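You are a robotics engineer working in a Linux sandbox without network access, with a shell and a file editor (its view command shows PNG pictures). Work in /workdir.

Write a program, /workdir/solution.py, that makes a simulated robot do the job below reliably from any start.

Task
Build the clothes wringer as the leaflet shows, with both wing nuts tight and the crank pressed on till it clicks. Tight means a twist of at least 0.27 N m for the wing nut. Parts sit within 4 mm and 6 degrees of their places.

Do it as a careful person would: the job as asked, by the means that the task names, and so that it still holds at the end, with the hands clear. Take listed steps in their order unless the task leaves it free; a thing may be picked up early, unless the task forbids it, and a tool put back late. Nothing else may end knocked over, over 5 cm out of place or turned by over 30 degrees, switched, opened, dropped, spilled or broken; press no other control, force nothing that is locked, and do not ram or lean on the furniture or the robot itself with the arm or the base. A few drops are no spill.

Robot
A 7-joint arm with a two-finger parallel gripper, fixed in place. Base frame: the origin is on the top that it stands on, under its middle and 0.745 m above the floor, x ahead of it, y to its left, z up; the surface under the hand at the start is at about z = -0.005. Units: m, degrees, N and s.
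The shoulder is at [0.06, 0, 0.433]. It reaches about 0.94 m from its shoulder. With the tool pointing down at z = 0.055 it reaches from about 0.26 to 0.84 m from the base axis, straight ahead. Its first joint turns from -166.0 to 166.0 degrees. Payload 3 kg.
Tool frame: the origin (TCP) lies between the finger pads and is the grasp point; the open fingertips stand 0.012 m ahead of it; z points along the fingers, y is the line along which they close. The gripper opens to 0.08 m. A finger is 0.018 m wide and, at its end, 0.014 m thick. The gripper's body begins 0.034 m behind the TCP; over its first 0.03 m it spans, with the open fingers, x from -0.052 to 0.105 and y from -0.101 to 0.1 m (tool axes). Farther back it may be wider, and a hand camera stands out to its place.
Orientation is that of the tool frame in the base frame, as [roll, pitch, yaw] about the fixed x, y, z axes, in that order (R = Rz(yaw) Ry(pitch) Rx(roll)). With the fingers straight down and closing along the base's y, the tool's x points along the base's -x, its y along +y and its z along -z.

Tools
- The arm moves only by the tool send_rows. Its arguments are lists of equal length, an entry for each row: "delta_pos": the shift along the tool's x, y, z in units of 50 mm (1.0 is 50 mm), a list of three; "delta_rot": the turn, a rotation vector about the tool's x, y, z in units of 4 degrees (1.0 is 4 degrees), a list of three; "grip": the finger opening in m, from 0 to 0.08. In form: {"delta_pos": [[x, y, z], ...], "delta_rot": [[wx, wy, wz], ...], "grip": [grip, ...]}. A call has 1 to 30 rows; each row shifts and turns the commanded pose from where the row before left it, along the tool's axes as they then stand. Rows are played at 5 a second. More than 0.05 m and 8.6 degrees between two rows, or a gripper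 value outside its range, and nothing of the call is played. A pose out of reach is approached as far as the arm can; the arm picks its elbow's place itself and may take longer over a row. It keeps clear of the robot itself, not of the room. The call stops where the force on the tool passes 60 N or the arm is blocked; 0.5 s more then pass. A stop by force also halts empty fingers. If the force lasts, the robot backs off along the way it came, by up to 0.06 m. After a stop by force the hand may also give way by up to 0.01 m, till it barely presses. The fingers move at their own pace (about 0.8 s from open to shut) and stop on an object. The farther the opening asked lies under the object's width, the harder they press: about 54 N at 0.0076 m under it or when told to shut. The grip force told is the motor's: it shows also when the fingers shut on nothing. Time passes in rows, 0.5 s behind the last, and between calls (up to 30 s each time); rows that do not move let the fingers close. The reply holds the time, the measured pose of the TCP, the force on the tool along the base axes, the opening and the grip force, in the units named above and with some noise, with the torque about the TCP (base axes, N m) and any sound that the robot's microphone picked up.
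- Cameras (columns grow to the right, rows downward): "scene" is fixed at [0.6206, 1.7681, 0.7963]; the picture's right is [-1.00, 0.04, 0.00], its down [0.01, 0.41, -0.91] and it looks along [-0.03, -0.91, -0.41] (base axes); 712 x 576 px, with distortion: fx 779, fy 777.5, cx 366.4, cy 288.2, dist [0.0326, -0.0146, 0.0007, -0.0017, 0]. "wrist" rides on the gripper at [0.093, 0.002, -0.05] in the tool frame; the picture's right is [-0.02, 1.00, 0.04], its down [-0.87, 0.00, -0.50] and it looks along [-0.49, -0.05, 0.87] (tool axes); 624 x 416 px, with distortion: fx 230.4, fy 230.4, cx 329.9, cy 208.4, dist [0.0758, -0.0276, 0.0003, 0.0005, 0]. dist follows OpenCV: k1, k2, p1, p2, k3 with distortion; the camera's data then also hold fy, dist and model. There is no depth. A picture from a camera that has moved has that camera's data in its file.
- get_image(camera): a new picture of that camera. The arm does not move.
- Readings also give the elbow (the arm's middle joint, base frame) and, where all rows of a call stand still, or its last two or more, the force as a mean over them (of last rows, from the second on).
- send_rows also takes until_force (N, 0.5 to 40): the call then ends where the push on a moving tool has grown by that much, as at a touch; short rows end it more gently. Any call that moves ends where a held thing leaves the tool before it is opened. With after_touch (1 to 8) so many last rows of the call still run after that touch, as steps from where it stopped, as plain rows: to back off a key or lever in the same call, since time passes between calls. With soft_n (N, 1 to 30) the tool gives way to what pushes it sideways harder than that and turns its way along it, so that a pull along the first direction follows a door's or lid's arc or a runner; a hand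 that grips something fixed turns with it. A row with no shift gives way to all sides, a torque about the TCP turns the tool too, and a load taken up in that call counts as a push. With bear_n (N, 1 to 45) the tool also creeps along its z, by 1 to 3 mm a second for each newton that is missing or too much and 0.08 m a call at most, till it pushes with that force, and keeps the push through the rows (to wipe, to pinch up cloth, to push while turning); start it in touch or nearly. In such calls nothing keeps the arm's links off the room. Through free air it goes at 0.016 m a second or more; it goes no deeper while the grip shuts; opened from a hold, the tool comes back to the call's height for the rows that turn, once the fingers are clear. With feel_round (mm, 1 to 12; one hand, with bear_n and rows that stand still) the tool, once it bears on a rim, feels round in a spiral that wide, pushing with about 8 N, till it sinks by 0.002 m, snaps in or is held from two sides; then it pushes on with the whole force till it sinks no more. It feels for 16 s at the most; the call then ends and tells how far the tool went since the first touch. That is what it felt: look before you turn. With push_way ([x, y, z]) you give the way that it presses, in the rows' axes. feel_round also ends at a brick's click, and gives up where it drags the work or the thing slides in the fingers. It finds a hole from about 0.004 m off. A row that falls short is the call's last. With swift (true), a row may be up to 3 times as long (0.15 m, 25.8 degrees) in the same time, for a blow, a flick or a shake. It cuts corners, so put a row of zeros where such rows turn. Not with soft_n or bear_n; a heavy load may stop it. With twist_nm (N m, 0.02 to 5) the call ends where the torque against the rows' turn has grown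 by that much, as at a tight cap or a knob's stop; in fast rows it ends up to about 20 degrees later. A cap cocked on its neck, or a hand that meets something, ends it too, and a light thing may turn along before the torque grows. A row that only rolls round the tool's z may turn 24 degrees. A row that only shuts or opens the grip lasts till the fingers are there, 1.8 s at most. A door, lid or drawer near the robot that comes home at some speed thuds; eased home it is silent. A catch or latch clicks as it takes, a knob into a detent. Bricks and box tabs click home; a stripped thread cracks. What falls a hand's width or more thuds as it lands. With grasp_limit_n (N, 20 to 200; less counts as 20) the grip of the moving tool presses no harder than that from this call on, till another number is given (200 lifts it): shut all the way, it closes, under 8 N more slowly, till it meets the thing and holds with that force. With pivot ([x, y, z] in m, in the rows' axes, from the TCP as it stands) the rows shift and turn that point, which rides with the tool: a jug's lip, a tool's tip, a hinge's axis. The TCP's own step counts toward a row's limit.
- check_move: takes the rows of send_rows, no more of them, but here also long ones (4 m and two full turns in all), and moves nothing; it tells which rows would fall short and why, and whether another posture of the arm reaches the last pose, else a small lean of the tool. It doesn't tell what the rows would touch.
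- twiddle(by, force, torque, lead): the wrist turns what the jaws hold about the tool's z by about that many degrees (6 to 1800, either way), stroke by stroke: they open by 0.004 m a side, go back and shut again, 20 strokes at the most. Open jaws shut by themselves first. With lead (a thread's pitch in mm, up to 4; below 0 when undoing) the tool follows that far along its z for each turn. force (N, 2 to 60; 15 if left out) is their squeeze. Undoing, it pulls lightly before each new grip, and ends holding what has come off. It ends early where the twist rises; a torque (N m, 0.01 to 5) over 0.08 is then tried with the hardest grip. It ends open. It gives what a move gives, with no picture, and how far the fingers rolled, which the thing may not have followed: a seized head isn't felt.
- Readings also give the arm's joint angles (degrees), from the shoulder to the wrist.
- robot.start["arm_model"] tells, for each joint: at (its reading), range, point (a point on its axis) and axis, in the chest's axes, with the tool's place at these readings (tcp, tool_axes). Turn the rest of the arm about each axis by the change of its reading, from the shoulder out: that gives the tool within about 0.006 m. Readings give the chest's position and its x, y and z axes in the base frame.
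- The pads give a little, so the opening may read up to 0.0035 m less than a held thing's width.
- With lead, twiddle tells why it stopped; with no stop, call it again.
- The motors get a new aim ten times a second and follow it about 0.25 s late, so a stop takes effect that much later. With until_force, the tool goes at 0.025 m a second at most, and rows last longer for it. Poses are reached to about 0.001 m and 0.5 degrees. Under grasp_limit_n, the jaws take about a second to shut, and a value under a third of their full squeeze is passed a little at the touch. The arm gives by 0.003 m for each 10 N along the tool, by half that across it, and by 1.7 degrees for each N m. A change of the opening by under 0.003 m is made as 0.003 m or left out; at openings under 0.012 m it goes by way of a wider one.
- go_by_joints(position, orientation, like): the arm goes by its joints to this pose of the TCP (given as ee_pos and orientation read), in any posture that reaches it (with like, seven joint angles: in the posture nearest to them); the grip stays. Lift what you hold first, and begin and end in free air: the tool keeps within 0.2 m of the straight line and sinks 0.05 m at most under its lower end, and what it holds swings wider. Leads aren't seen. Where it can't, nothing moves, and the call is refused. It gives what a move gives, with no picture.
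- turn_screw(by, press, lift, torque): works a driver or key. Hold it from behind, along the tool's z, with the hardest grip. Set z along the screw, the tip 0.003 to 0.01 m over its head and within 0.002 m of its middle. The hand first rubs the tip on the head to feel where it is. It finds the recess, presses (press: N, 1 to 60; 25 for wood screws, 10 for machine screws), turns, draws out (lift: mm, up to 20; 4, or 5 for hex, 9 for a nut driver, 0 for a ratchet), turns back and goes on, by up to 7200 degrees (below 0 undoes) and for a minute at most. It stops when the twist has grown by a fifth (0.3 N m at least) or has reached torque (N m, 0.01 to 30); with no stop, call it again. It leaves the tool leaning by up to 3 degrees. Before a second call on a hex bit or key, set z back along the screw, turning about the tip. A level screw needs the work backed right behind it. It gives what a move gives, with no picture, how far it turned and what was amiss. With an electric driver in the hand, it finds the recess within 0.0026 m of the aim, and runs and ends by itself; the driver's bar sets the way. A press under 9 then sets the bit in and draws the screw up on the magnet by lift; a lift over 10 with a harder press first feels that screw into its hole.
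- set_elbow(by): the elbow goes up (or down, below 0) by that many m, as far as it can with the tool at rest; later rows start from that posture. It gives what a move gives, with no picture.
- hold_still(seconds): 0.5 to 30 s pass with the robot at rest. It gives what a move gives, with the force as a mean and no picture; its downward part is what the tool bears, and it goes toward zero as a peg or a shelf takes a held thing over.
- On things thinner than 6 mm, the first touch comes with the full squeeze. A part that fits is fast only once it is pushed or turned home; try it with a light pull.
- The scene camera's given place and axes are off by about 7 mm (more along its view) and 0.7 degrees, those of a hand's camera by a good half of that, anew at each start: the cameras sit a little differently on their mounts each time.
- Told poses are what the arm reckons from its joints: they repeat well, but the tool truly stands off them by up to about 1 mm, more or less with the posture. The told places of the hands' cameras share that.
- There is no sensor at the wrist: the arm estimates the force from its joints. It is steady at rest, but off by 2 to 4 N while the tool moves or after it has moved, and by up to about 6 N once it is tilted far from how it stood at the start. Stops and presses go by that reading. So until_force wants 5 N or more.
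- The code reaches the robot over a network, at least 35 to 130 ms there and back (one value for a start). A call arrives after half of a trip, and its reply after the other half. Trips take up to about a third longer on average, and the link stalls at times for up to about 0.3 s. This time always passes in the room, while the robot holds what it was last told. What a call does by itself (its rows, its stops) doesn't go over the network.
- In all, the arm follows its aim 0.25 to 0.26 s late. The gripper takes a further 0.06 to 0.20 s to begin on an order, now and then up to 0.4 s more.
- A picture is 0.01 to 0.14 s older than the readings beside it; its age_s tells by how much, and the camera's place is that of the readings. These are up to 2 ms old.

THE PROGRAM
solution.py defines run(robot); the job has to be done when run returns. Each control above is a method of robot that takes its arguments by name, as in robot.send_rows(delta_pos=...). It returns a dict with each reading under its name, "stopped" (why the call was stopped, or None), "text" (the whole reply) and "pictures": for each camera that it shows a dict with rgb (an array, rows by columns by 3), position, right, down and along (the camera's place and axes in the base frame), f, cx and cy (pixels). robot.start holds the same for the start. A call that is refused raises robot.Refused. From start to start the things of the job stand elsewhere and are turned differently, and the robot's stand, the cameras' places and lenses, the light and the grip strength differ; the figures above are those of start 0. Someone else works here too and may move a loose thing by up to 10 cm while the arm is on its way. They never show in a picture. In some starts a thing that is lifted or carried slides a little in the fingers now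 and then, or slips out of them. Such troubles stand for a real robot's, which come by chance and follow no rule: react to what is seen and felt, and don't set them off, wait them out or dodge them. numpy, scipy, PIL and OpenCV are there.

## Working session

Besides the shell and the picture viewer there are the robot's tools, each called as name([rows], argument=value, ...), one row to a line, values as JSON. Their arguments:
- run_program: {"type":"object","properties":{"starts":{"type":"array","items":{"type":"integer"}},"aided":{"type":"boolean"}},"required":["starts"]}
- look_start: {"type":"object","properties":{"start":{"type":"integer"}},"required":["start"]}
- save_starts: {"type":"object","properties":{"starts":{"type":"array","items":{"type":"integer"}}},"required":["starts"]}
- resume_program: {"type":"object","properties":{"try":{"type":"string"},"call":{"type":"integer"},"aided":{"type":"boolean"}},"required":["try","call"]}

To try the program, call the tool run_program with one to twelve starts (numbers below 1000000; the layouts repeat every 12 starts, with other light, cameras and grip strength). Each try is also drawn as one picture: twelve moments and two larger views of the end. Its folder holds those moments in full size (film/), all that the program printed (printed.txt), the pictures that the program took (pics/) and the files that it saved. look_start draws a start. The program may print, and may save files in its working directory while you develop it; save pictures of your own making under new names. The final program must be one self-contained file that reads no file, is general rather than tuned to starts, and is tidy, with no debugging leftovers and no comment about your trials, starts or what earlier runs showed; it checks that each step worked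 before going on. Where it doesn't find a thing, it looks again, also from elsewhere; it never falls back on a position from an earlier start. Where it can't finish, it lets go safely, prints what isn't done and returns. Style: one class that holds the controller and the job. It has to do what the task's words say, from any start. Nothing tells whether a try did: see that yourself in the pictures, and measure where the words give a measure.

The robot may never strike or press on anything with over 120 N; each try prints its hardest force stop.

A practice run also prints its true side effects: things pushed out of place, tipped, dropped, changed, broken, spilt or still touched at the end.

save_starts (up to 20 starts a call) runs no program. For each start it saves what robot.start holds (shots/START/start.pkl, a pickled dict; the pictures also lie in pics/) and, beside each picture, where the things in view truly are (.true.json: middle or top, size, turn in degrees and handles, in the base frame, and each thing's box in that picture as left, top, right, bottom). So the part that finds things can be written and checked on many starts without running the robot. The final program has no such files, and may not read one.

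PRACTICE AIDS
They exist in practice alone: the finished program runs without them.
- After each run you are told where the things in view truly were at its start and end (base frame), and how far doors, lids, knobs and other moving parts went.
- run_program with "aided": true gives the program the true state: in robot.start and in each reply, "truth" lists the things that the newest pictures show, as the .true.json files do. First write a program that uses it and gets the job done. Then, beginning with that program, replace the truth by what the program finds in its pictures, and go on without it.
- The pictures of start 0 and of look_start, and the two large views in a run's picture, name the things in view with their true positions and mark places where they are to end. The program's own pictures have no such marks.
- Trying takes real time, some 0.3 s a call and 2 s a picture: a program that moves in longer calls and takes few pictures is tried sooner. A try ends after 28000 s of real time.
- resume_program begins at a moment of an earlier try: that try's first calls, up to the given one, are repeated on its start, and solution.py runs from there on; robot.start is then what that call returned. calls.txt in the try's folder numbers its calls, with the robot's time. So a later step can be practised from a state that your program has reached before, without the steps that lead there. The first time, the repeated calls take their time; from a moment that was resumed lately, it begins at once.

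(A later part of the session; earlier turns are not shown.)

View /tmp/a.png

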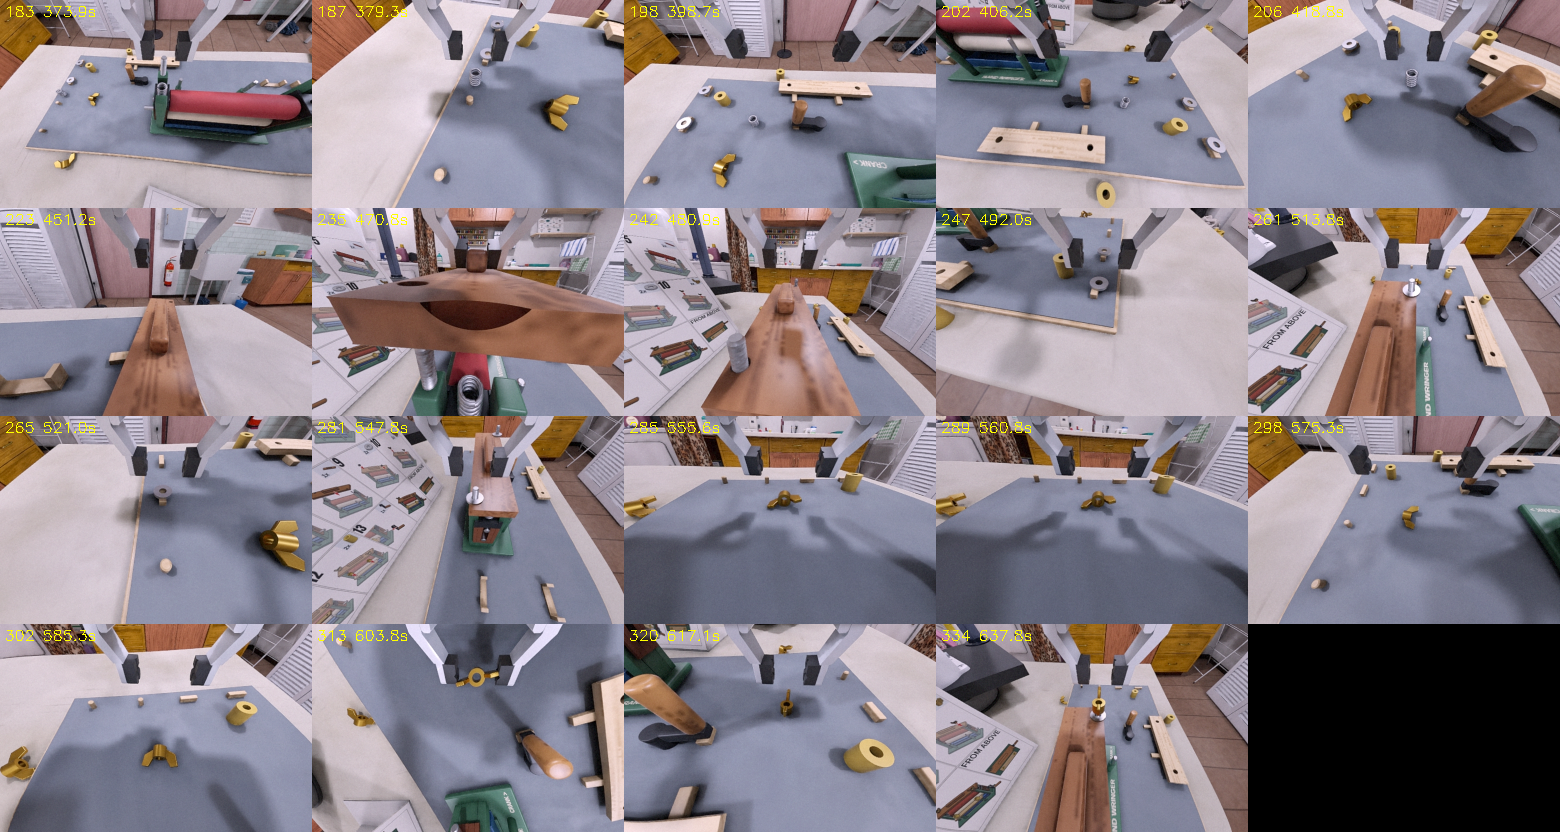

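```bash
cd /workdir && cat src/f_see.py
```

```text
    # ------------------------------------------------------------ finding things

    def spot(self, x, y, z):
        """A pose in the axes that the frame had at first, from mm at the kit's nominal size."""
        return self.site @ shift(np.array([x, y, z]) * self.scale * MM)

    def set_scene(self, frame):
        """Builds the solids of the kit and of all that stands round the frame."""
        self.frame = self.site = frame
        self.kinds = kit(self.scale, self.hand)
        self.stand = (solid(*frame_shape(), step=4, scale=self.scale), frame)
        self.posts = solid(frame_shape()[0][1:], step=50, scale=self.scale)
        self.rests = (solid(*rests_shape(), step=4, scale=self.scale), frame)
        self.board = (solid([box(*BOARD_X, *BOARD_Y, -40, BOARD_TOP)], step=50, scale=self.scale), frame)
        self.table = (solid([box(-900, 900, -900, 900, -90, TABLE_TOP)], step=900, scale=self.scale), frame)
        self.fixed = [self.table, self.board, self.stand, self.rests, (solid(*robot_shape(0), step=15), np.eye(4)),
                      (solid(*backdrop_shape(), step=15), frame)]
        self.ground = [self.board, self.rests]
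        self.keep_out = (solid(*robot_shape(18), step=15), np.eye(4))
        self.floors = frame[2, 3] + np.array([TABLE_TOP, BOARD_TOP, BATTEN_TOP]) * self.scale * MM

    def approach_frame(self, attempt):
        """Goes over the frame, as the scene camera or, failing that, a look round shows it; gives a view from there."""
        def over(place):
            heading = np.degrees(np.arctan2(place[1], place[0])) - 90
            self.move(raised(self.aim, LOOKOUT - self.aim[2, 3]),
                      shift(np.r_[place[:2], LOOKOUT]) @ turn(EZ, heading) @ at_mm(-70, 0, 0) @ turn(EY, 170), rest=1)
            return self.picture()

        if attempt:
            view = over(0.55 * turn(EZ, 120 - 40 * attempt)[:3, 0])
        else:
            view = make_view(self.robot.start["pictures"]["scene"])
        frame = sight_frame(view)
        return None if frame is None else over(frame[:3, 3])

    def find_frame(self, attempt):
        """Finds the frame, and with it the kit's size and the true seat of the hand's camera; gives the views taken."""
        views = [self.approach_frame(attempt)]
        rough = views[0] and sight_frame(views[0])
        if rough is None:
            return None
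        self.scale = 1.0
        self.set_scene(raised(rough, 5 * MM - rough[2, 3]))
        views += self.look_from(SURVEY)
        frame, self.scale, self.lens = calibrate(views[:7], rough, 1.0, np.eye(4), (12, 9, 7, 5, 4, 3, 2, 1.5))
        frame, self.scale, self.lens = calibrate(views, frame, self.scale, self.lens, (1.5, 1, 0.7, 0.6, 0.6))
        self.set_scene(frame)
        for view in views:
            self.balance(view)
        log("frame", self.frame[:3, 3] / MM, self.scale, self.lens[:3, 3] / MM, support(*self.stand, views[:7]))  # DEV
        return views if support(*self.stand, views[:7]) > 0.25 else None

    def pushed_frame(self, views):
        """The frame's new pose if the pictures show that it has been pushed a little, else None."""
        s, others = self.stand[0], self.scenery()[1:]
        rough = best_shift(s, self.frame, views, grid(0.012, 0.003), 2, others, 120)[1]
        fits = [refine(s, T, views, (4, 3, 2, 1.3, 0.9, 0.6), others, LEVEL) for T in (self.frame, rough)]
        score, T = max(((support(s, T, views, others), T) for T in fits), key=lambda f: f[0])
        moved = np.linalg.norm(apply(T, s.corners) - apply(self.frame, s.corners), axis=1).max()
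        log("follow", len(views), round(support(*self.stand, views, others), 2), round(score, 2), (T - self.frame)[:3, 3] @ self.frame[:3, :3] / MM, round(turn_between(T, self.frame), 2))  # DEV
        return T if moved > MM and score > max(0.3, 1.15 * support(*self.stand, views, others)) else None

    def pushed_wringer(self, views):
        """The frame's new pose, roughly, if the pictures show it well out of place with its large parts, else None."""
        built = [self.stand] + [(part.kind.solid, part.T) for part in self.parts if part.seat and part.kind.large]
        s = solid([apply(inverse(self.frame) @ T, piece) / MM for one, T in built for piece in one.pieces], step=4)
        rough = [(0, self.frame @ turn(EZ, a)) for a in range(-30, 31, 3)]
        for shifts in (grid(0.11, 0.003), grid(0.018, 0.002)):
            rough = sorted((best_shift(s, T, views, shifts, 2, (), 120) for _, T in rough), key=lambda f: -f[0])
        fits = [refine(s, T, views, (4, 3, 2, 1.3, 0.9, 0.6), (), LEVEL) for _, T in [(0, self.frame)] + rough[:4]]
        score, T = max(((support(s, T, views), T) for T in fits), key=lambda f: f[0])
        moved = np.linalg.norm(apply(T, s.corners) - apply(self.frame, s.corners), axis=1).max()
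        log("whole", np.round([support(s, self.frame, views), score], 2), round(moved / MM, 1))  # DEV
        return T if moved > 3 * MM and score > max(0.3, 1.15 * support(s, self.frame, views)) else None

    def follow_frame(self):
        """Looks where the frame now stands; all that is fitted to it has gone along."""
        self.grip = self.grip if self.held else 0.08
        views = self.look_round(self.frame[:3, 3], 240, 3)
        for pushed in (self.pushed_wringer, self.pushed_frame) if len(views) > 1 else ():
            if (T := pushed(views)) is not None:
                log("FRAME MOVED")  # DEV
                for thing in self.steps + [part for part in self.parts if part.seat]:
                    thing.T = T @ inverse(self.frame) @ thing.T
                self.frame = T
                self.fixed[2] = self.stand = (self.stand[0], T)

    def look_from(self, stances):
        """Pictures from those of the stances that the arm can take."""
        return [self.picture() for stance in stances if self.travel(self.stance(*stance))]

    def balance(self, view):
        """Notes where the view shows the hand and the board, and the board's colour in it."""
        view.blind = blind_spot(view, self.body, view.tool)
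        view.free = ~(view.blind | covered(view, self.hand(view.tool, view.opening)[1:]))
        if self.site is None:
            return
        x, y = np.meshgrid(np.linspace(*BOARD_X, 80), np.linspace(*BOARD_Y, 30))
        pixels = project(view, apply(self.site, np.stack([x, y, 0 * x], -1) * self.scale * MM))
        rim = np.vstack([pixels[0], pixels[:, -1], pixels[-1, ::-1], pixels[::-1, 0]])
        view.board = cv2.fillPoly(np.zeros(view.free.shape, np.uint8), [np.clip(rim, -1e6, 1e6).astype(np.int32)], 1)
        shown = pixels[in_sight(view, pixels)]
        if len(shown) > 60:
            self.grey = np.log(np.median(sample(view.rgb, shown), axis=0) + 8).astype(np.float32)
        view.grey = self.grey

    def scenery(self, but=None):
        """All that can hide something: (solid, pose) pairs."""
        return [self.stand] + [(p.kind.solid, self.tool @ self.hold if p is self.held else p.T)
                               for p in self.parts if p is not but and p.T is not None]

    def explained(self, kind, view, others):
        """The pixels whose colour is owed to other things, but for those that a fallen part may well lie on."""
        under = [self.stand[0], self.kinds["pan"].solid] if kind.fallen else []
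        under += [] if kind.large else [self.kinds["shelf"].solid]
        things = [thing for thing in others if not any(thing[0] is s for s in under)]
        return covered(view, things + [(self.posts, self.frame)])

    def likely_places(self, kind, views, others, count):
        """The places where the pictures agree most on something of the kind's colour that isn't known yet.

        Beyond the board the table may end and the floor show, so the best places on the board are always among them.
        """
        x, y = np.meshgrid(np.arange(-600, 620, 4.0), np.arange(-258, 260, 4.0))
        best = np.zeros(x.shape)
        for z in (8, 24) if kind.large else (0, 9, 17):
            points = apply(self.site, np.stack([x, y, 0 * x + z], -1) * MM)
            votes, weights = np.zeros(x.shape), np.full(x.shape, 0.15)
            for view in views:
                pixels = project(view, points)
                nearness = np.minimum(0.22 / np.linalg.norm(points - view.T[:3, 3], axis=2), 1)
                weight = in_sight(view, pixels) * nearness ** 3
                unknown = 1 - sample(self.explained(kind, view, others).astype(np.uint8), pixels)
                votes += weight * unknown * sample(colour_map(view, kind.colour.split()[0]), pixels) / 255
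                weights += weight * (0.3 + 0.7 * unknown)
            open_table = ((y < 112) | (x > 170)) & (np.linalg.norm(points[..., :2], axis=2) > 0.21)
            near, wide = (ndimage.gaussian_filter((votes / weights) ** 2 * open_table, kind.solid.radius / MM / k,
                                                  mode="constant") for k in (12, 5))
            best = np.maximum(best, (near - 0.8 * wide) * (1 - 0.6 * ramp(x, 520, 580)))
        on_board, chosen = (np.abs(x) < BOARD_X[1]) & (y > BOARD_Y[0]) & (y < BOARD_Y[1]), set()
        peaks = best * (best == ndimage.maximum_filter(best, 5))
        for scores in (peaks, peaks * on_board):
            cells = map(tuple, np.argwhere(scores > max(0.01, 0.15 * scores.max())))
            chosen.update(sorted(cells, key=lambda cell: -best[cell])[:count])
        return [points[cell] for cell in sorted(chosen)]

    def merit(self, kind, T, views, others):
        """How well the edges and the colour in the pictures bear out a part of this kind at pose T.

        A washer that is seen edge on looks like any line, so such pictures don't count.
        """
        s, inside, around = kind.solid, [], []
        views = [view for view in views if kind.name != "washer" or abs(unit((view.T - T)[:3, 3]) @ T[:3, 2]) > 0.25]
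        if not views:
            self.terms = ()  # DEV
            return 0.0
        for view in views:
            colour = colour_map(view, kind.colour) * ~self.explained(kind, view, others)
            inside.append(colour[silhouette(view, s, T) & view.free])
            around.append(colour[silhouette(view, s, T, 7) & ~silhouette(view, s, T, 3) & view.free])
        fill, spill = (sum(c.sum(dtype=float) for c in cs) / 255 / (sum(map(len, cs)) + 1) for cs in (inside, around))
        self.terms = (round(support(s, T, views, others + self.ground), 2), round(float(fill), 2), round(float(spill), 2))  # DEV
        edges = support(s, T, views, others + self.ground)
        return edges * min(1, (0.7 if kind.large else 0.3) + 2.5 * fill) + 0.25 * (fill - spill)

    def settle(self, kind, T, views, others):
        """Lays a part that is seen nearly flat on the table, the board or a batten exactly so, if that fits as well.

        It may fit a good deal worse if the part would otherwise be sunk into what it lies on.
        """
        def height(P, *things):
            return min(distance(thing[0], apply(inverse(self.site) @ P, s.points)).min() for thing in things)

        s, down = kind.solid, nearest_rest(kind, T)
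        sunk = ramp(height(T, self.table, self.board), -1.5 * MM, -4 * MM)
        best = support(s, T, views, others) - 0.05 - 0.15 * sunk, T
        flat = about(apply(T, s.middle), swing(down, -EZ)) @ T
        for floor, under in zip(self.floors, (self.table, self.board, self.rests)):
            laid = shift(EZ * (floor - apply(flat, s.corners)[:, 2].min())) @ flat
            if abs(laid[2, 3] - flat[2, 3]) < 7 * MM and angle(down, -EZ) < 25:
                laid = refine(s, laid, views, (2, 1.3, 0.9, 0.6), others, LEVEL)
                if height(laid, self.board, self.rests) > -1.5 * MM and height(laid, under) < 1.5 * MM:
                    best = max(best, (support(s, laid, views, others), laid), key=lambda found: found[0])
        return best[1]

    def plausible(self, kind, T, others):
        """Whether a loose part can be at pose T: on something, in nothing, and about as it would come to rest."""
        s, middle = kind.solid, apply(T, kind.solid.middle)
        inside = any(distance(other, apply(inverse(P), middle)[None])[0] < 0 for other, P in others + [self.rests])
        nearest = min(gap((s, T), thing, 0.01) for thing in self.fixed[:4] + others)
        afloat = abs(nearest) > (7 if kind.large else 4.5) * MM
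        lean = 40 if not kind.large else 33 if len(kind.rests) == 1 else 55
        return not inside and not afloat and angle(nearest_rest(kind, T), -EZ) < lean

    def fit_at(self, kind, place, views, others):
        """The merit and pose of the best fit of a loose part near a place."""
        def worth(T):
            """A large part's outline is much the same either way up, so what its top adds counts extra."""
            return support(s, T, views, hiding) * (1 + 0.08 * T[2, 2] * kind.large) + self.plausible(kind, T, others)

        s, hiding = kind.solid, others + self.ground
        views, inward = (views_of(place + step * s.radius * self.site[:3, 1], s.radius, views) for step in (0, 0.5))
        views = views if len(views) > 1 else inward
        if len(views) < 2:
            return 0.0, None
        reach = max(0.009, s.radius * (0.8 if kind.name == "crank" else 0.45))
        floors = self.floors[0] + np.arange(7) * 4.7 * MM
        rough = [T for _, T in rough_poses(kind, place, views[:4], others, reach, floors)]
        fits = [polish(s, rough[:6], views, hiding, worth)]
        if not kind.large:
            fits = [self.settle(kind, T, views, hiding) for T in fits + rough[:3]]
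        return max(((self.merit(kind, T, views, others), T) for T in fits if self.plausible(kind, T, others)),
                   key=lambda found: found[0], default=(0.0, None))

    def enough(self, kind):
        """The merit from which on a part counts as found; it is less after each hunt for it over the whole table."""
        return (0.55 if kind.large else 0.43) - 0.07 * min(kind.hunts, 2)

    def search(self, kind, views):
        """Finds the missing parts of a kind anywhere on the table; places that have misled before count less."""
        def doubt(T):
            middle = apply(T, kind.solid.middle)
            return 0.15 * sum(other is kind and norm(middle - place) < 8 * MM for other, place in self.mirages)

        others = self.scenery()
        count = (3 if kind.large else 5 if kind.colour in ("red", "yellow") else 9) * (2 if kind.hunts else 1)
        found = [self.fit_at(kind, place, views, others) for place in self.likely_places(kind, views, others, count)]
        found = sorted(((merit - doubt(T), T) for merit, T in found if merit > 0.3), key=lambda f: -f[0])
        self.found = list(found)  # DEV
        for part in self.parts:
            if part.kind is kind and part.T is None and found and found[0][0] > self.enough(kind):
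                part.T = found[0][1]
                middle = apply(part.T, kind.solid.middle)
                found = [f for f in found if norm(apply(f[1], kind.solid.middle) - middle) > 13 * MM]

    def look_round(self, place, height, count=4):
        """Pictures of a place from several sides, from that height over it or from as near there as the arm can."""
        def lowest(heading):
            options = (self.stance(x, y - front, z + height + up, heading)
                       for up in range(0, 200, 25) for front in (0, 0.6 * up + 30))
            return next((T for T in options if self.strain(T) < 8 and self.room(T) >= FREE_AIR), None)

        over = np.r_[unit(place[:2]) * np.clip(norm(place[:2]), 0.42, 0.8), place[2]]
        x, y, z = apply(inverse(self.site), over) / MM
        stances = [T for T in map(lowest, (190, 270, 350, 90, 230, 310)) if T is not None][:count]
        now = self.lean_and_heading(self.aim)[1]
        stances.sort(key=lambda T: self.lean_and_heading(T)[1])
        if stances and now > np.mean([self.lean_and_heading(T)[1] for T in stances]):
            stances.reverse()
        return [self.picture() for T in stances if self.travel(T)]

    def look_into_frame(self, place):
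        """Pictures from the front, if a place lies over the frame's foot."""
        x, y, _ = apply(inverse(self.frame), place)
        return self.look_from(FRONT) if abs(x) < 0.12 and -0.09 < y < 0.02 else []

    def lose(self, part, surely=True):
        """Notes that a part is not where it was thought to be."""
        log("LOST", part.kind.name)  # DEV
        part.near = apply(part.T, part.kind.solid.middle)
        part.T, part.seat, part.felt, part.confirmed = None, None, False, False
        if surely:
            self.mirages.append((part.kind, part.near))
        else:
            self.doubted.append(part.near)

    def lose_fallen(self, part):
        """Notes that a part has left the hand anyhow and may lie on any of its sides."""
        part.kind.rests, part.kind.fallen = part.kind.falls, True
        part.T, part.near, part.confirmed = None, self.tool[:3, 3], False

    def review(self, views, but=None):
        """Checks the loose parts that the pictures should show plainly, but for those once doubted in vain."""
        for part in self.parts:
            if part is not but and not part.seat and part.T is not None:
                s, others = part.kind.solid, self.scenery(part)
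                middle = apply(part.T, s.middle)
                points = apply(part.T, s.points[::3])
                plain = [view for view in views_of(middle, s.radius, views, 3)
                         if norm(view.T[:3, 3] - middle) < 0.2 + 3 * s.radius
                         and np.mean(in_sight(view, project(view, points))
                                     & unblocked(view, points, others + self.ground)) > 0.7]
                if plain:  # DEV
                    log("  review", part.kind.name, len(plain), round(self.merit(part.kind, part.T, plain, others), 2))  # DEV
                if (plain and all(norm(middle - place) > 3 * MM for place in self.doubted)
                        and self.merit(part.kind, part.T, plain, others) < SEEN
                        and self.refit(part, part.T, plain)[0] < SEEN):
                    self.lose(part, surely=False)

    def refit(self, part, T, views):
        """The merit and pose of a part that should lie within a few millimetres of T."""
        kind, others = part.kind, self.scenery(part)
        slack = (np.eye(3), (3, 3, 2, 4, 4, 6))
        freely = refine(kind.solid, T, views, (4, 3, 2, 1.3, 0.9, 0.6), others + self.ground, slack)
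        fits = [unspun(kind, self.settle(kind, P, views, others + self.ground), T) for P in (freely, T)]
        return max(((self.merit(kind, P, views, others), P) for P in fits), key=lambda f: f[0])

    def confirm(self, part, T, views):
        """Notes how a part lies that should be at T, by close pictures of it; tells whether they show it."""
        kind, others = part.kind, self.scenery(part)
        score, found = self.refit(part, T, views)
        log("inspect", kind.name, round(score, 2), self.terms, "moved", (found - T)[:3, 3] / MM, round(turn_between(T, found), 1), true_error(self, kind, found))  # DEV
        if score < 0.7:
            wider = self.fit_at(kind, apply(T, kind.solid.middle), views, others)
            if wider[0] > (0.85 * score if part.felt else score + 0.08):
                log("wider", round(wider[0], 2))  # DEV
                score, found = wider
        show(self, views, kind, found)  # DEV
        least = SEEN if part.felt or part.confirmed else self.enough(kind)
        if score < least or support(kind.solid, found, views[-1:], others + self.ground) < SEEN / 2:
            self.lose(part)
            return False
        part.T, part.confirmed = found, True
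        return True

    def examine(self, part):
        """Makes sure how a loose part lies, by close looks from several sides."""
        self.grip, middle = 0.08, apply(part.T, part.kind.solid.middle)
        views = self.look_round(middle, 150 if part.kind.large else 80, 3) + self.look_into_frame(middle)
        log("EXAMINE", part.kind.name, len(views))  # DEV
        if len(views) > 1:
            self.confirm(part, part.T, views)

    def hunt(self, kind=None):
        """Looks for lost parts round where they last were.

        Given the kind that is needed next, it also looks all over the table: while none of that kind is known, and
        once for any other missing part, which the hand might otherwise run into.
        """
        def seek(views):
            self.review(views)
            for other in self.kinds.values():
                if any(p.kind is other and p.T is None for p in self.parts):
                    self.search(other, views)
                    log("SEEK", other.name, len(views), [(round(f[0], 2), apply(inverse(self.site), f[1][:3, 3]) / MM) for f in self.found[:3]])  # DEV

        for part in self.parts:
            if part.T is None and part.near is not None:
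                self.grip = 0.08
                place, part.near, part.sought = np.r_[part.near[:2], self.floors[1]], None, False
                seek(self.look_round(place, 200 if part.kind.large else 125) + self.look_into_frame(place))
        missing = [part for part in self.parts if kind and part.T is None
                   and (not part.sought or part.kind is kind and not self.loose(kind))]
        for part in missing:
            part.sought = True
        for name in {part.kind.name for part in missing}:
            self.kinds[name].hunts += 1
        if missing:
            self.grip = 0.08
            aside = 35 * turn(EZ, 130 * sum(other.hunts for other in self.kinds.values()))[:2, 0]
            seek(self.look_from([(x + aside[0], y + aside[1], *rest) for x, y, *rest in SURVEY]))

    def loose(self, kind):
        """The parts of a kind that have been seen and are not fitted yet."""
        return [part for part in self.parts if part.kind is kind and not part.seat and part.T is not None]
```

View /tmp/b.png

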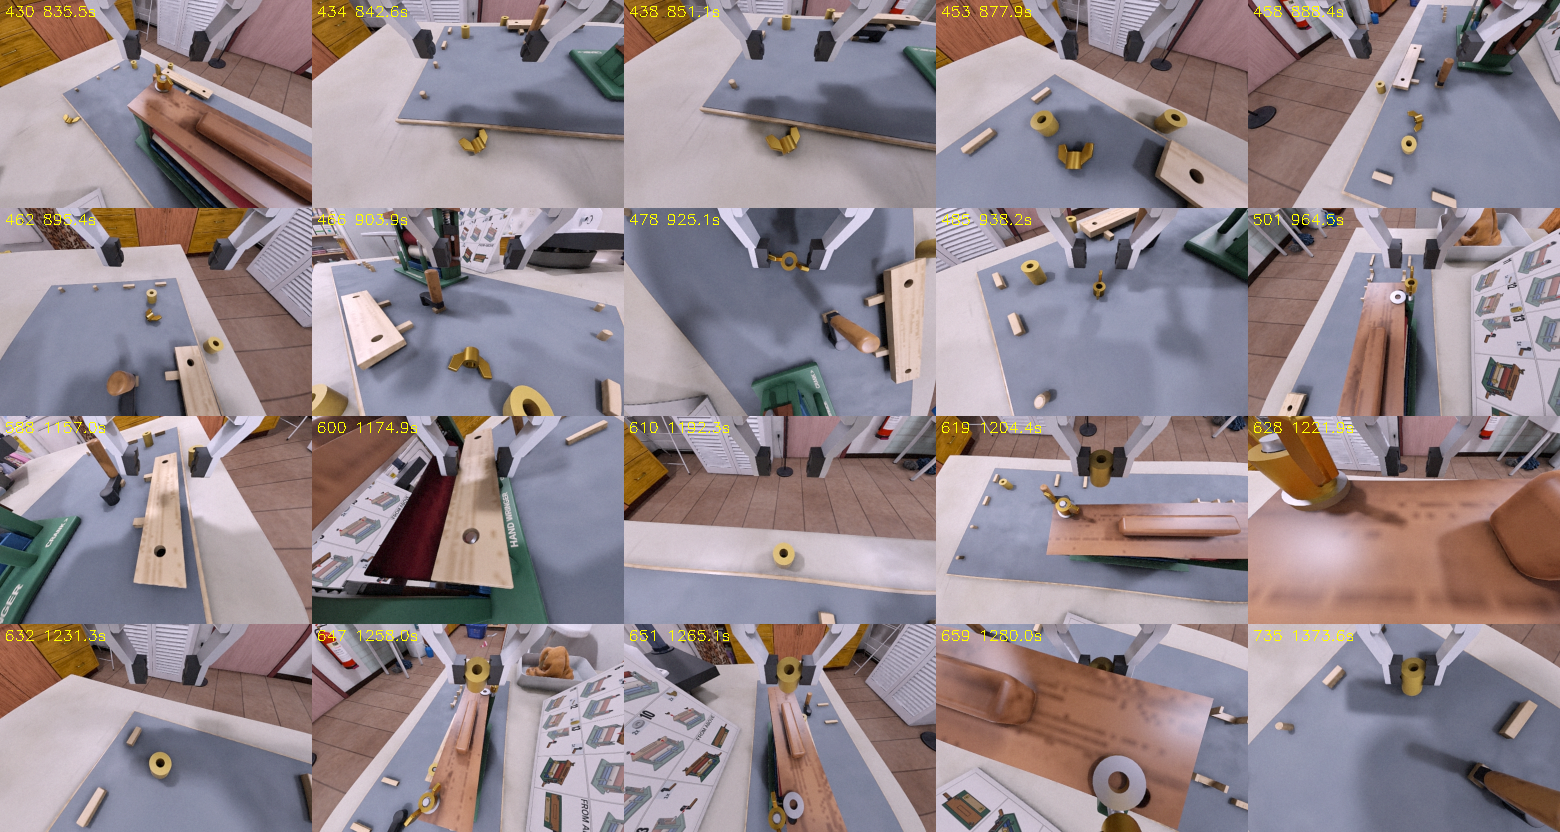

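```bash
cd /workdir && cat > /tmp/full.py <<'E'
import glob, cv2, numpy as np, sys
d=sys.argv[1]; want=list(map(int,sys.argv[3:]))
calls=[l.split() for l in open(d+'/calls.txt')]
pics=sorted(glob.glob(d+'/pics/*_wrist.png'), key=lambda p:int(p.split('/')[-1].split('_')[0]))[1:]
gi=[c for c in calls if c[-1]=='get_image']
print([g[0] for g in gi if min(want)-10<int(g[0])<max(want)+10])
t=[]
for g,p in zip(gi,pics):
    if int(g[0]) in want:
        im=np.ascontiguousarray(cv2.imread(p)[::-1,::-1]); im=(255*(im/255.)**.8).astype(np.uint8)
        cv2.putText(im,f'{g[0]} {g[1]}s',(4,16),0,.5,(0,255,255),1); t.append(im)
while len(t)%2: t.append(t[0]*0)
cv2.imwrite(sys.argv[2],np.vstack([np.hstack(t[i:i+2]) for i in range(0,len(t),2)]))
E
python /tmp/full.py runs/070_start428 /tmp/a.png 334 427 428 429 430 494 495 496 501; sed -n '330,432p' runs/070_start428/calls.txt | awk '{printf "%s:%s%s ", $1,$2,($4=="send_rows"?"":"("$4")")}'; echo; grep -n "stroke\|TIGHT" runs/065_start420/log.txt | head -50
```

```text
['328', '334', '430', '432', '434', '436', '438', '441', '453', '456', '458', '460', '462', '464', '466', '469', '478', '483', '485', '495', '501']
330:632.4 331:634.1 332:635.3 333:637.7 334:637.8(get_image) 335:639.0 336:641.1 337:643.0 338:644.6 339:647.8 340:649.2 341:651.6 342:652.6 343:654.0 344:657.0 345:658.6 346:661.0 347:662.0 348:663.4 349:666.4 350:667.8 351:670.2 352:671.2 353:672.6 354:675.6 355:677.4 356:679.9 357:680.9 358:682.3 359:685.3 360:687.1 361:689.5 362:690.5 363:691.9 364:694.9 365:696.3 366:698.7 367:699.7 368:701.1 369:704.9 370:706.3 371:708.7 372:709.7 373:711.3 374:717.9 375:719.8 376:722.1 377:723.1 378:724.6 379:731.1 380:732.5 381:735.0 382:736.0 383:737.6 384:745.0 385:746.4 386:748.8 387:749.8 388:751.2 389:757.8 390:759.2 391:761.6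 392:762.6 393:764.0 394:771.3 395:773.5 396:775.9 397:776.9 398:778.3 399:785.7 400:787.8 401:790.2 402:791.2 403:792.8 404:800.2 405:802.4 406:804.8 407:805.8 408:807.4 409:810.2 410:811.4 411:812.6 412:813.8 413:815.0 414:816.2 415:817.4 416:818.6 417:819.8 418:821.0 419:822.2 420:823.4 421:824.6 422:825.8 423:827.0 424:828.2 425:829.4 426:830.6 427:831.8 428:833.2 429:835.4 430:835.5(get_image) 431:839.1 432:839.2(get_image) 
607:stroke 0 True 7.1 0 [0.04, 0.23, 0.07] [0.6, -0.2, 2.0] 49.4 0.0141
613:stroke 1 True 6.0 0 [-0.07, 0.08, -0.08] [-2.6, 0.3, 1.6] 49.5 0.0141
619:stroke 2 True 6.1 0 [-0.05, 0.31, -0.01] [1.2, -2.8, 0.8] 48.7 0.0141
625:stroke 3 True 4.7 0 [-0.05, 0.09, 0.0] [0.5, 0.3, 1.3] 49.1 0.0141
631:stroke 4 True 4.6 0 [-0.23, 0.17, -0.1] [0.9, -0.2, 1.4] 49.4 0.0141
637:stroke 5 True 3.7 0 [-0.09, 0.09, 0.03] [0.4, -0.4, 1.7] 48.8 0.0141
643:stroke 6 True 3.4 0 [0.02, 0.23, -0.06] [1.1, -0.2, 0.8] 49.0 0.0141
649:stroke 7 True 2.0 0 [0.01, 0.2, 0.0] [2.0, -1.4, 1.5] 48.5 0.0141
655:stroke 8 True 1.1 0 [0.01, 0.13, -0.01] [0.4, -0.3, 1.6] 48.9 0.0141
661:stroke 9 True 0.8 0 [-0.02, 0.18, -0.06] [-1.3, 1.8, 0.8] 48.0 0.0141
667:stroke 10 True 0.5 0 [-0.01, 0.08, 0.02] [-2.4, -0.7, 1.9] 48.9 0.0141
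673:stroke 11 True -0.8 0 [0.04, 0.09, -0.02] [-0.1, 0.8, 0.1] 47.7 0.0141
679:stroke 12 True -0.9 0 [-0.09, 0.28, 0.09] [-1.0, 0.2, 0.2] 48.4 0.0141
685:stroke 13 True -0.3 0 [0.11, 0.15, -0.11] [0.9, -0.6, 0.9] 46.8 0.014
691:stroke 14 False 0.3 0 [-0.17, -0.08, -0.18] [0.7, -0.2, 0.9] -83.4 0.0132
721:TIGHT True -0.3703
833:stroke 0 True 7.0 0 [-0.05, 0.11, -0.03] [-3.2, -0.7, 1.0] 38.4 0.0141
839:stroke 1 True 5.9 0 [0.05, 0.09, 0.02] [0.2, -5.4, 1.0] 39.1 0.0141
845:stroke 2 True 5.8 0 [-0.09, 0.23, -0.03] [1.7, 0.8, 1.8] 39.0 0.0141
851:stroke 3 True 4.8 0 [-0.2, 0.14, -0.02] [1.1, 0.1, 0.9] 38.6 0.0141
857:stroke 4 True 4.6 0 [-0.19, 0.27, 0.09] [1.0, 0.3, 1.8] 38.8 0.0141
863:stroke 5 True 3.6 0 [-0.06, 0.02, 0.05] [-3.6, -1.2, 2.3] 38.2 0.0141
869:stroke 6 True 3.3 0 [0.06, 0.18, 0.02] [-0.1, -0.6, 4.5] 39.0 0.0141
875:stroke 7 True 2.3 0 [0.06, 0.13, 0.04] [-2.6, -0.3, 1.0] 37.8 0.0141
881:stroke 8 True 2.2 0 [0.02, 0.22, 0.1] [1.6, -0.7, -0.3] 38.5 0.0141
887:stroke 9 True 1.3 0 [-0.07, 0.08, 0.06] [-0.5, -3.3, 0.8] 38.2 0.0141
893:stroke 10 True 0.5 0 [0.06, -0.07, -0.01] [-5.9, 1.7, 0.6] 38.2 0.0141
899:stroke 11 True 0.0 0 [-0.11, 0.11, 0.03] [-2.6, 2.5, 1.4] 38.7 0.0141
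905:stroke 12 True -0.2 0 [0.01, 0.1, -0.07] [-0.1, 3.1, -0.2] 39.3 0.0141
911:stroke 13 True -0.3 0 [0.0, 0.16, 0.21] [0.0, -2.1, 0.5] 39.3 0.0133
917:stroke 14 False 0.4 0 [-0.13, 0.13, -0.14] [-2.0, -1.8, 2.9] -109.2 0.0133
949:TIGHT True -0.2122
```

View /tmp/a.png

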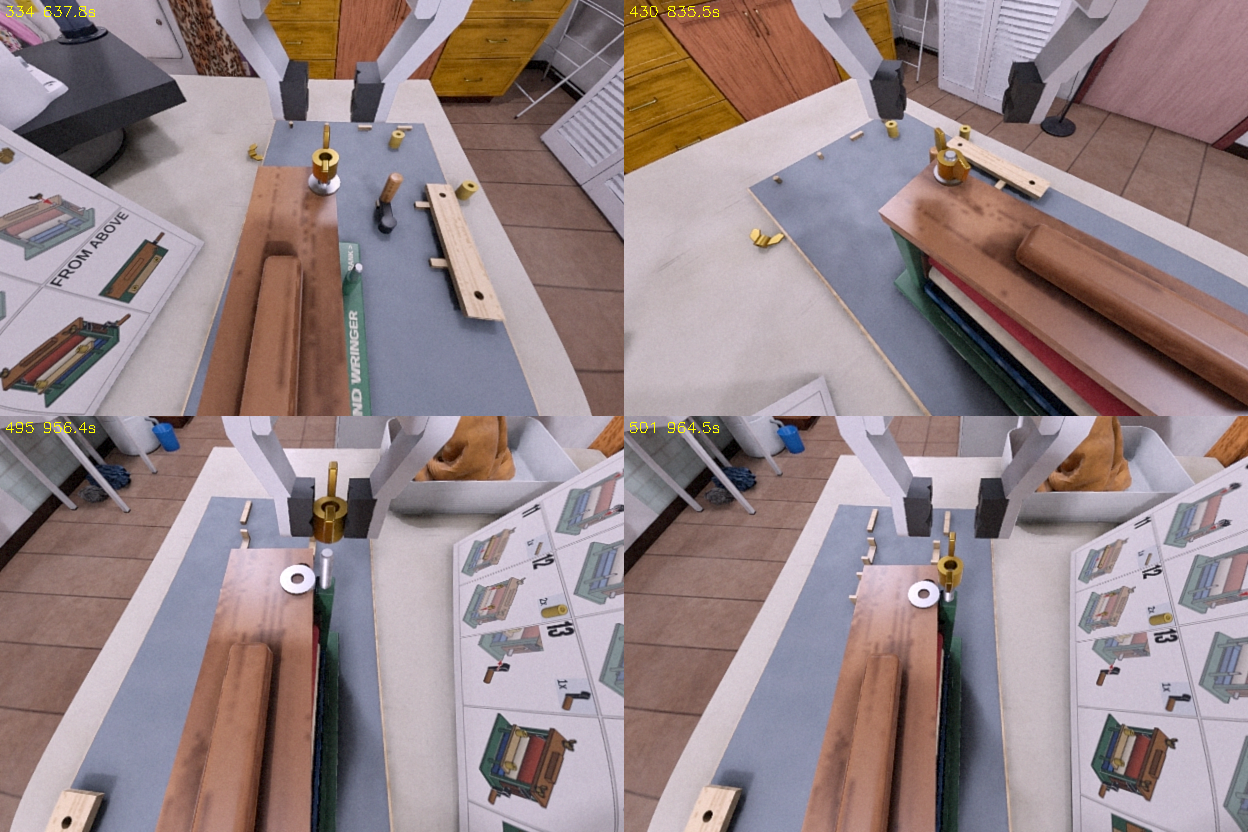

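```bash
cd /workdir && cat src/b_shapes.py; grep -n "def seats" -A45 src/g_plan.py
```

```text
# ---------------------------------------------------------------- the kit (mm, at the nominal size)
# The frame's axes: x runs to the crank end, y to the back, z up from the board that it stands on.

SIDES = (1, -1)
POST_X, POST_TOP, SILL_TOP = 103.15, 139.3, 41.0
STUD_Y, STUD_TOP = 21.0, 167.2
PIN_X, PIN_Y, PIN_FOOT, PIN_TOP = 66.9, -52.35, 64.45, 91.9
ROLLER_RADIUS, SHAFT_RADIUS, DRIVE_END = 19.15, 4.7, 137.5
BAR_THICK = 11.4
BOARD_TOP, BOARD_X, BOARD_Y = -0.5, (-411.2, 411.2), (-220.0, 96.0)
TABLE_TOP, BATTEN_TOP = -10.0, 7.4
SHELF_REST = (152.5, -176.6, BATTEN_TOP)


def frame_shape():
    pieces = [box(-125.6, 125.6, -71.3, 42.7, 3, 10.2)]
    for s in SIDES:
        pieces += [box(s * 95.95, s * 110.3, t * 14.65, t * 27.2, 10.2, POST_TOP) for t in SIDES]
        pieces += [box(s * 95.95, s * 110.3, -14.65, 14.65, 10.2, SILL_TOP),
                   rod(3.7, POST_TOP, STUD_TOP, s * POST_X, -s * STUD_Y, 12),
                   rod(6.1, 10.2, PIN_FOOT, s * PIN_X, PIN_Y, 12), rod(3.5, PIN_FOOT, PIN_TOP, s * PIN_X, PIN_Y, 12)]
    return pieces, []


def rests_shape():
    """The battens, chocks and pegs on the kit's board."""
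    spots = [(-357.7, 9.7, 28.4, 4.9), (-357.7, -133.1, 28.4, 4.9), (109.6, -176.6, 4.7, 20.7),
             (195.5, -176.6, 4.7, 20.7), (193.6, -109.8, 5.5, 9.4), (381.9, -95.7, 3.7, 13.3),
             (381.9, -171.7, 3.7, 13.3)]
    chocks = [box(x + a, x + b, y - 6, y + 6, BOARD_TOP, top) for x in (-198.5, -270.1) for y in (-4.8, -119.6)
              for a, b, top in ((-26, -21.9, 17.8), (-21.9, 21.9, 3), (21.9, 26, 17.8))]
    return (chocks + [box(x - a, x + a, y - b, y + b, BOARD_TOP, BATTEN_TOP) for x, y, a, b in spots]
            + [rod(3.7, BOARD_TOP, 10.5, 381.9, y, 12) for y in (54, -19.4)]), []


def pan_shape():
    walls = [box(-91.3, 91.3, s * 24.3, s * 26.8, 0, 20.8) for s in SIDES]
    ends = [box(s * 88.8, s * 91.3, -24.3, 24.3, 0, 20.8) for s in SIDES]
    return walls + ends + [box(-88.8, 88.8, -24.3, 24.3, 0, 2.9)], []


def flanges(height):
    return [box(t * 8.37, t * 11.8, s * 13.65, s * 19.8, 0, height) for s in SIDES for t in SIDES]


def fork_shape():
    prongs = [box(-11.8, 11.8, s * 5.42, s * 13.65, 0, 60.3) for s in SIDES]
    return prongs + flanges(60.3) + [box(-11.8, 11.8, -5.42, 5.42, 0, 12)], []


def roller_shape(end):
    return [rod(ROLLER_RADIUS, -88.2, 88.2, sides=28), rod(SHAFT_RADIUS, 88.2, end, sides=12),
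            rod(SHAFT_RADIUS, -118.2, -88.2, sides=12)], []


def block_shape():
    return [box(-11.8, 11.8, -13.65, 13.65, 0, 14.3), rod(3.6, 14.3, 23, sides=12)] + flanges(14.3), []


def tube_shape(radius, bore, height):
    return [rod(radius, 0, height)], [(circle(bore, height, sides=16), EZ), (circle(bore, 0, sides=16), -EZ)]


def bar_shape():
    holes = [(circle(4.0, z, s * POST_X, -s * STUD_Y, 12), n) for s in SIDES for z, n in ((BAR_THICK, EZ), (0, -EZ))]
    handle = np.vstack([box(-46.5, 46.5, -8.1, 8.1, BAR_THICK, 26.5), box(-44.5, 44.5, -6.1, 6.1, 28.4, 28.5)])
    return [box(-120.5, 120.5, -27.6, 27.6, 0, BAR_THICK), handle], holes


def nut_shape():
    wing = [(6.86, 2.54), (16.82, 8.75), (18.87, 19.9), (11.72, 20.66), (6.86, 12.05)]
    hub, holes = tube_shape(7.46, 4.1, 12.54)
    return hub + [np.array([[s * x, y, z] for x, z in wing for y in (-1.45, 1.45)]) for s in SIDES], holes


def shelf_shape():
    holes = [(circle(4.2, z, s * PIN_X, 0, 12), n) for s in SIDES for z, n in ((8.4, EZ), (0, -EZ))]
    return [box(-87.9, 87.9, -17.15, 17.15, 0, 8.4)], holes


def crank_shape():
    return ([rod(9.7, 0, 18.9), box(6, 44, -6.1, 6.1, 8.6, 18.9), rod(8.37, 18.9, 63.8, 37)],
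            [(circle(5, 0, sides=12), -EZ)])


def finger_shape():
    """A shut finger in tool axes: the tip with its pad, the slanted shank and the root."""
    return [box(-8.7, 8.7, 0, 14.5, -6, 12), box(-10.5, 10.5, 12, 26.4, -36, -23),
            np.vstack([box(-8.7, 8.7, 8, 15.5, -6.1, -6), box(-10.5, 10.5, 19, 26.4, -23, -22.9)])], []


def palm_shape(camera_place):
    """The rest of the hand in tool axes: body, the box on its back, the camera with its stalk, and the flange."""
    body = np.vstack([box(-17, 17, -97, 97, -35, -34), box(-20.5, 20.5, -103, 101, -44, -40),
                      box(-26, 26, -103, 101, -108, -100)])
    camera = np.vstack([apply(shift(place) @ turn(EY, -34), box(-13, 13, -14, 14, -23, 1))
                        for place in ([88, 0, -50], camera_place / MM)])
    stalk = np.vstack([box(28, 29, -5, 5, -102, -90), box(90, 91, -5, 5, -72, -60)])
    return [body, box(-52, -26, -16, 16, -84, -46), camera, stalk, rod(46, -250, -98, sides=10),
            box(-36, 36, -100, 100, -148, -106)], []


def wrist_shape():
    """The wrist joint and the end of the forearm, which runs along z."""
    return [np.vstack([circle(radius, z, sides=8) for radius, z in ((66, -130), (66, 28), (34, 64))])], []


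def robot_shape(margin):
    """The robot's plinth, with a margin round it, and its trunk, in the base frame."""
    plinth = np.vstack([rod(30 + margin, -20, 135, s * 152, t * 152, 12) for s in SIDES for t in SIDES])
    return [plinth, rod(115, 107, 520, 30, 0, 10)], []


def backdrop_shape():
    """The room that the leaflet and the laundry tub take behind the board, in the frame's axes."""
    leaflet = np.vstack([box(-350, 175, 112, 400, -20, -10), box(-350, 175, 260, 400, 269, 270)])
    return [leaflet, box(-750, -350, 108, 400, -20, 62), box(-750, -350, 155, 400, -20, 110)], []


def pad_marks(opening):
    """Points and directions along the sharp edges of the black finger pads, in tool axes."""
    lines = np.array([[(-8.3, 1.5, -6.0), (-8.3, 7, -6.0)], [(-7, 8.35, -6.0), (7, 8.35, -6.0)],
                      [(8.3, 9.66, -4), (8.3, 9.66, 6)], [(6.7, 2, 10.67), (6.7, 8.5, 10.67)],
                      [(-8.3, 0.07, -5), (-8.3, 0.07, 1)]]) * MM + EY * opening / 2
    lines = np.vstack([lines, lines * [1, -1, 1]])
    return np.vstack([np.linspace(a, b, 8) for a, b in lines]), np.repeat(unit(lines[:, 1] - lines[:, 0]), 8, 0)
329:    def seats(self):
330-        """The leaflet's steps: each part's place, how far above it the part meets its guides, and how to let go."""
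331-        def seat(name, T, entry, drops=(0,), tilts=(0,)):
332-            return Record(kind=self.kinds[name], T=T, entry=entry * self.scale * MM, drops=drops, tilts=tilts,
333-                          done=False, missed=False)
334-
335-        axle, along = SILL_TOP + 12.6 + SHAFT_RADIUS, turn(EY, 90)
336-        block, washer = SILL_TOP + 61.6, POST_TOP + BAR_THICK
337-        ends, studs = [(s * POST_X, 0) for s in SIDES], [(s * POST_X, -s * STUD_Y) for s in SIDES]
338-        return ([seat("pan", self.spot(0, 0, 10.2), 5.5)]
339-                + [seat("fork", self.spot(*xy, SILL_TOP), POST_TOP - SILL_TOP, range(0, 40, 3)) for xy in ends]
340-                + [seat("drive roller", self.spot(0, 0, axle) @ along, block - axle + SHAFT_RADIUS),
341-                   seat("top roller", self.spot(0, 0, axle + 2 * ROLLER_RADIUS) @ along, 10)]
342-                + [seat("block", self.spot(*xy, block), POST_TOP - block, range(0, 30, 2)) for xy in ends]
343-                + [seat("spring", self.spot(*xy, block + 14.3), 9.5, (0, 1.5, 3)) for xy in ends]
344-                + [seat("bar", self.spot(0, 0, POST_TOP), STUD_TOP - POST_TOP)]
345-                + [seat("washer", self.spot(*xy, washer), STUD_TOP - washer, (1, 3, 5, 7)) for xy in studs]
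346-                + [seat("nut", self.spot(*xy, STUD_TOP - 7.2), 7.2) for xy in studs]
347-                + [seat("shelf", self.spot(0, PIN_Y, PIN_FOOT), PIN_TOP - PIN_FOOT, (21,), range(14, 30, 2))]
348-                + [seat("guide", self.spot(s * PIN_X, PIN_Y, PIN_FOOT + 8.4), PIN_TOP - PIN_FOOT - 8.4, (0, 2, 4, 6))
349-                   for s in SIDES]
350-                + [seat("crank", self.spot(DRIVE_END - 17, 0, axle) @ along, 19)])
```

```bash
cd /workdir && cat > solution.py <<'E'
def run(robot):
    r = robot.get_image(camera="scene")
    t = r["truth"]; t = t["things"] if isinstance(t, dict) else t
    print(r["time"], r["ee_pos"], r["orientation"], r["ft_force"], r["moment"])
    for x in t:
        if x["name"] in ("top bar", "steel washer", "wing nut") or "frame" in x["name"]:
            print(x["name"], x.get("centre"), x.get("turn"), x.get("tilt"))
E
```

```text
(no output)
```

resume_program(try="070_start428", call=429, aided=true)

```text
start 428: the program crashed; ended at 836 s after 1 calls; force stops 0; side effects: none; picture: runs/071_start428/film.png
truly, at the start (base frame, m): drip pan middle [0.71, 0.178, 0.014], turned 134.0 degrees; drive roller middle [0.755, -0.067, 0.026], turned 130.0 degrees; top roller middle [0.699, -0.015, 0.026], turned 130.0 degrees; top bar middle [0.901, -0.091, 0.022], turned 25.0 degrees; feed shelf middle [0.587, 0.323, 0.015], turned 129.0 degrees; bearing fork middle [0.284, 0.328, 0.033], turned -8.0 degrees; pressure block middle [0.322, 0.22, 0.015], turned -176.0 degrees; coil spring middle [0.327, 0.418, 0.014], turned -29.0 degrees; cloth guide middle [0.567, 0.42, 0.005], turned 69.0 degrees; steel washer middle [0.364, 0.445, 0.012], turned 130.0 degrees; bearing fork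 middle [0.383, 0.259, 0.033], turned 106.0 degrees; pressure block middle [0.444, 0.339, 0.015], turned 156.0 degrees; coil spring middle [0.266, 0.469, 0.004], turned 166.0 degrees; cloth guide middle [0.432, 0.444, 0.015], turned -35.0 degrees; steel washer middle [0.417, 0.493, 0.012], turned -40.0 degrees; wringer crank middle [0.506, 0.298, 0.035], turned 130.0 degrees
truly, at the end (base frame, m): drip pan middle [0.534, 0.098, 0.025], turned 130.0 degrees; drive roller middle [0.526, 0.105, 0.061], turned 40.0 degrees; top roller middle [0.533, 0.099, 0.098], turned -140.0 degrees; top bar middle [0.54, 0.101, 0.154], turned 134.0 degrees; feed shelf middle [0.588, 0.323, 0.015], turned 129.0 degrees; bearing fork middle [0.467, 0.176, 0.074], turned 130.0 degrees; pressure block middle [0.598, 0.02, 0.116], turned 130.0 degrees; coil spring middle [0.598, 0.021, 0.129], turned -30.0 degrees; cloth guide middle [0.567, 0.42, 0.005], turned 69.0 degrees; steel washer middle [0.59, 0.023, 0.153], turned -126.0 degrees; bearing fork middle [0.598, 0.02, 0.074], turned -50.0 degrees; pressure block middle [0.468, 0.176, 0.116], turned 130.0 degrees; coil spring middle [0.468, 0.175, 0.129], turned 140.0 degrees; cloth guide middle [0.432, 0.444, 0.015], turned -35.0 degrees; steel washer middle [0.484, 0.189, 0.153], turned -131.0 degrees; wringer crank middle [0.506, 0.298, 0.035], turned 130.0 degrees
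Traceback (most recent call last):
  File "solution.py", line 4, in run
    print(r["time"], r["ee_pos"], r["orientation"], r["ft_force"], r["moment"])
          ~^^^^^^^^
KeyError: 'time'
```

```bash
cd /workdir && cat > solution.py <<'E'
def run(robot):
    s = robot.start
    print({k: s.get(k) for k in ("time", "ee_pos", "orientation", "ft_force", "moment", "opening", "stopped")})
    print(s["text"][-400:])
    r = robot.get_image(camera="scene")
    t = r["truth"]; t = t["things"] if isinstance(t, dict) else t
    for x in t:
        if x["name"] in ("top bar", "steel washer", "wing nut") or "frame" in x["name"]:
            print(x["name"], x.get("centre"), x.get("turn"), x.get("tilt"))
E
```

```text
(no output)
```

resume_program(try="070_start428", call=408, aided=true)

```text
start 428: the program ran to its end; ended at 807 s after 1 calls; force stops 0; side effects: wr nut0 is still touched; picture: runs/072_start428/film.png
truly, at the start (base frame, m): drip pan middle [0.71, 0.178, 0.014], turned 134.0 degrees; drive roller middle [0.755, -0.067, 0.026], turned 130.0 degrees; top roller middle [0.699, -0.015, 0.026], turned 130.0 degrees; top bar middle [0.901, -0.091, 0.022], turned 25.0 degrees; feed shelf middle [0.587, 0.323, 0.015], turned 129.0 degrees; bearing fork middle [0.284, 0.328, 0.033], turned -8.0 degrees; pressure block middle [0.322, 0.22, 0.015], turned -176.0 degrees; coil spring middle [0.327, 0.418, 0.014], turned -29.0 degrees; cloth guide middle [0.567, 0.42, 0.005], turned 69.0 degrees; steel washer middle [0.364, 0.445, 0.012], turned 130.0 degrees; bearing fork middle [0.383, 0.259, 0.033], turned 106.0 degrees; pressure block middle [0.444, 0.339, 0.015], turned 156.0 degrees; coil spring middle [0.266, 0.469, 0.004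], turned 166.0 degrees; cloth guide middle [0.432, 0.444, 0.015], turned -35.0 degrees; steel washer middle [0.417, 0.493, 0.012], turned -40.0 degrees; wringer crank middle [0.506, 0.298, 0.035], turned 130.0 degrees
truly, at the end (base frame, m): drip pan middle [0.534, 0.098, 0.025], turned 130.0 degrees; drive roller middle [0.526, 0.105, 0.061], turned 40.0 degrees; top roller middle [0.533, 0.098, 0.098], turned -140.0 degrees; top bar middle [0.54, 0.101, 0.154], turned 134.0 degrees; feed shelf middle [0.588, 0.323, 0.015], turned 129.0 degrees; bearing fork middle [0.467, 0.176, 0.074], turned 130.0 degrees; pressure block middle [0.598, 0.02, 0.116], turned 130.0 degrees; cloth guide middle [0.567, 0.42, 0.005], turned 69.0 degrees; steel washer middle [0.59, 0.023, 0.153], turned -125.0 degrees; bearing fork middle [0.598, 0.02, 0.074], turned -50.0 degrees; pressure block middle [0.468, 0.175, 0.116], turned 130.0 degrees; coil spring middle [0.468, 0.175, 0.129], turned 140.0 degrees; cloth guide middle [0.432, 0.444, 0.015], turned -35.0 degrees; steel washer middle [0.484, 0.188, 0.153], turned -131.0 degrees; wringer crank middle [0.506, 0.298, 0.035], turned 130.0 degrees; wing nut middle [0.483, 0.188, 0.165], turned -14.0 degrees
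{'time': 807.4, 'ee_pos': [0.4835, 0.188, 0.1691], 'orientation': [-179.9, -0.2, -21.6], 'ft_force': [-0.5, -3.1, -2.5], 'moment': [-0.08, 0.08, -0.08], 'opening': 0.0136, 'stopped': None}
14, -1.64, -2.06]
moment: [-0.08, 0.08, -0.08]
opening: 0.0136
grip_force: 57.3
joint angles: [-32.8, 28.6, 49.9, 140.4, -49.0, 29.0, -99.9]
elbow: [0.261, -0.054, 0.685]
joints allow a turn about the tool's z of: [300.0, -120.0]
chest position: [0.0001, -0.0001, 0.4331]
chest axes: [[1.0, 0.0, 0.0], [0.0, 1.0, 0.0], [0.0, 0.0, 1.0]]
hardest press of base, trunk or arm so far: 66 N
stops so far: 1
top bar [0.54, 0.101, 0.154] None 0
steel washer [0.59, 0.023, 0.153] None 0
steel washer [0.484, 0.188, 0.153] None 0
wing nut [0.483, 0.188, 0.165] None 0
```

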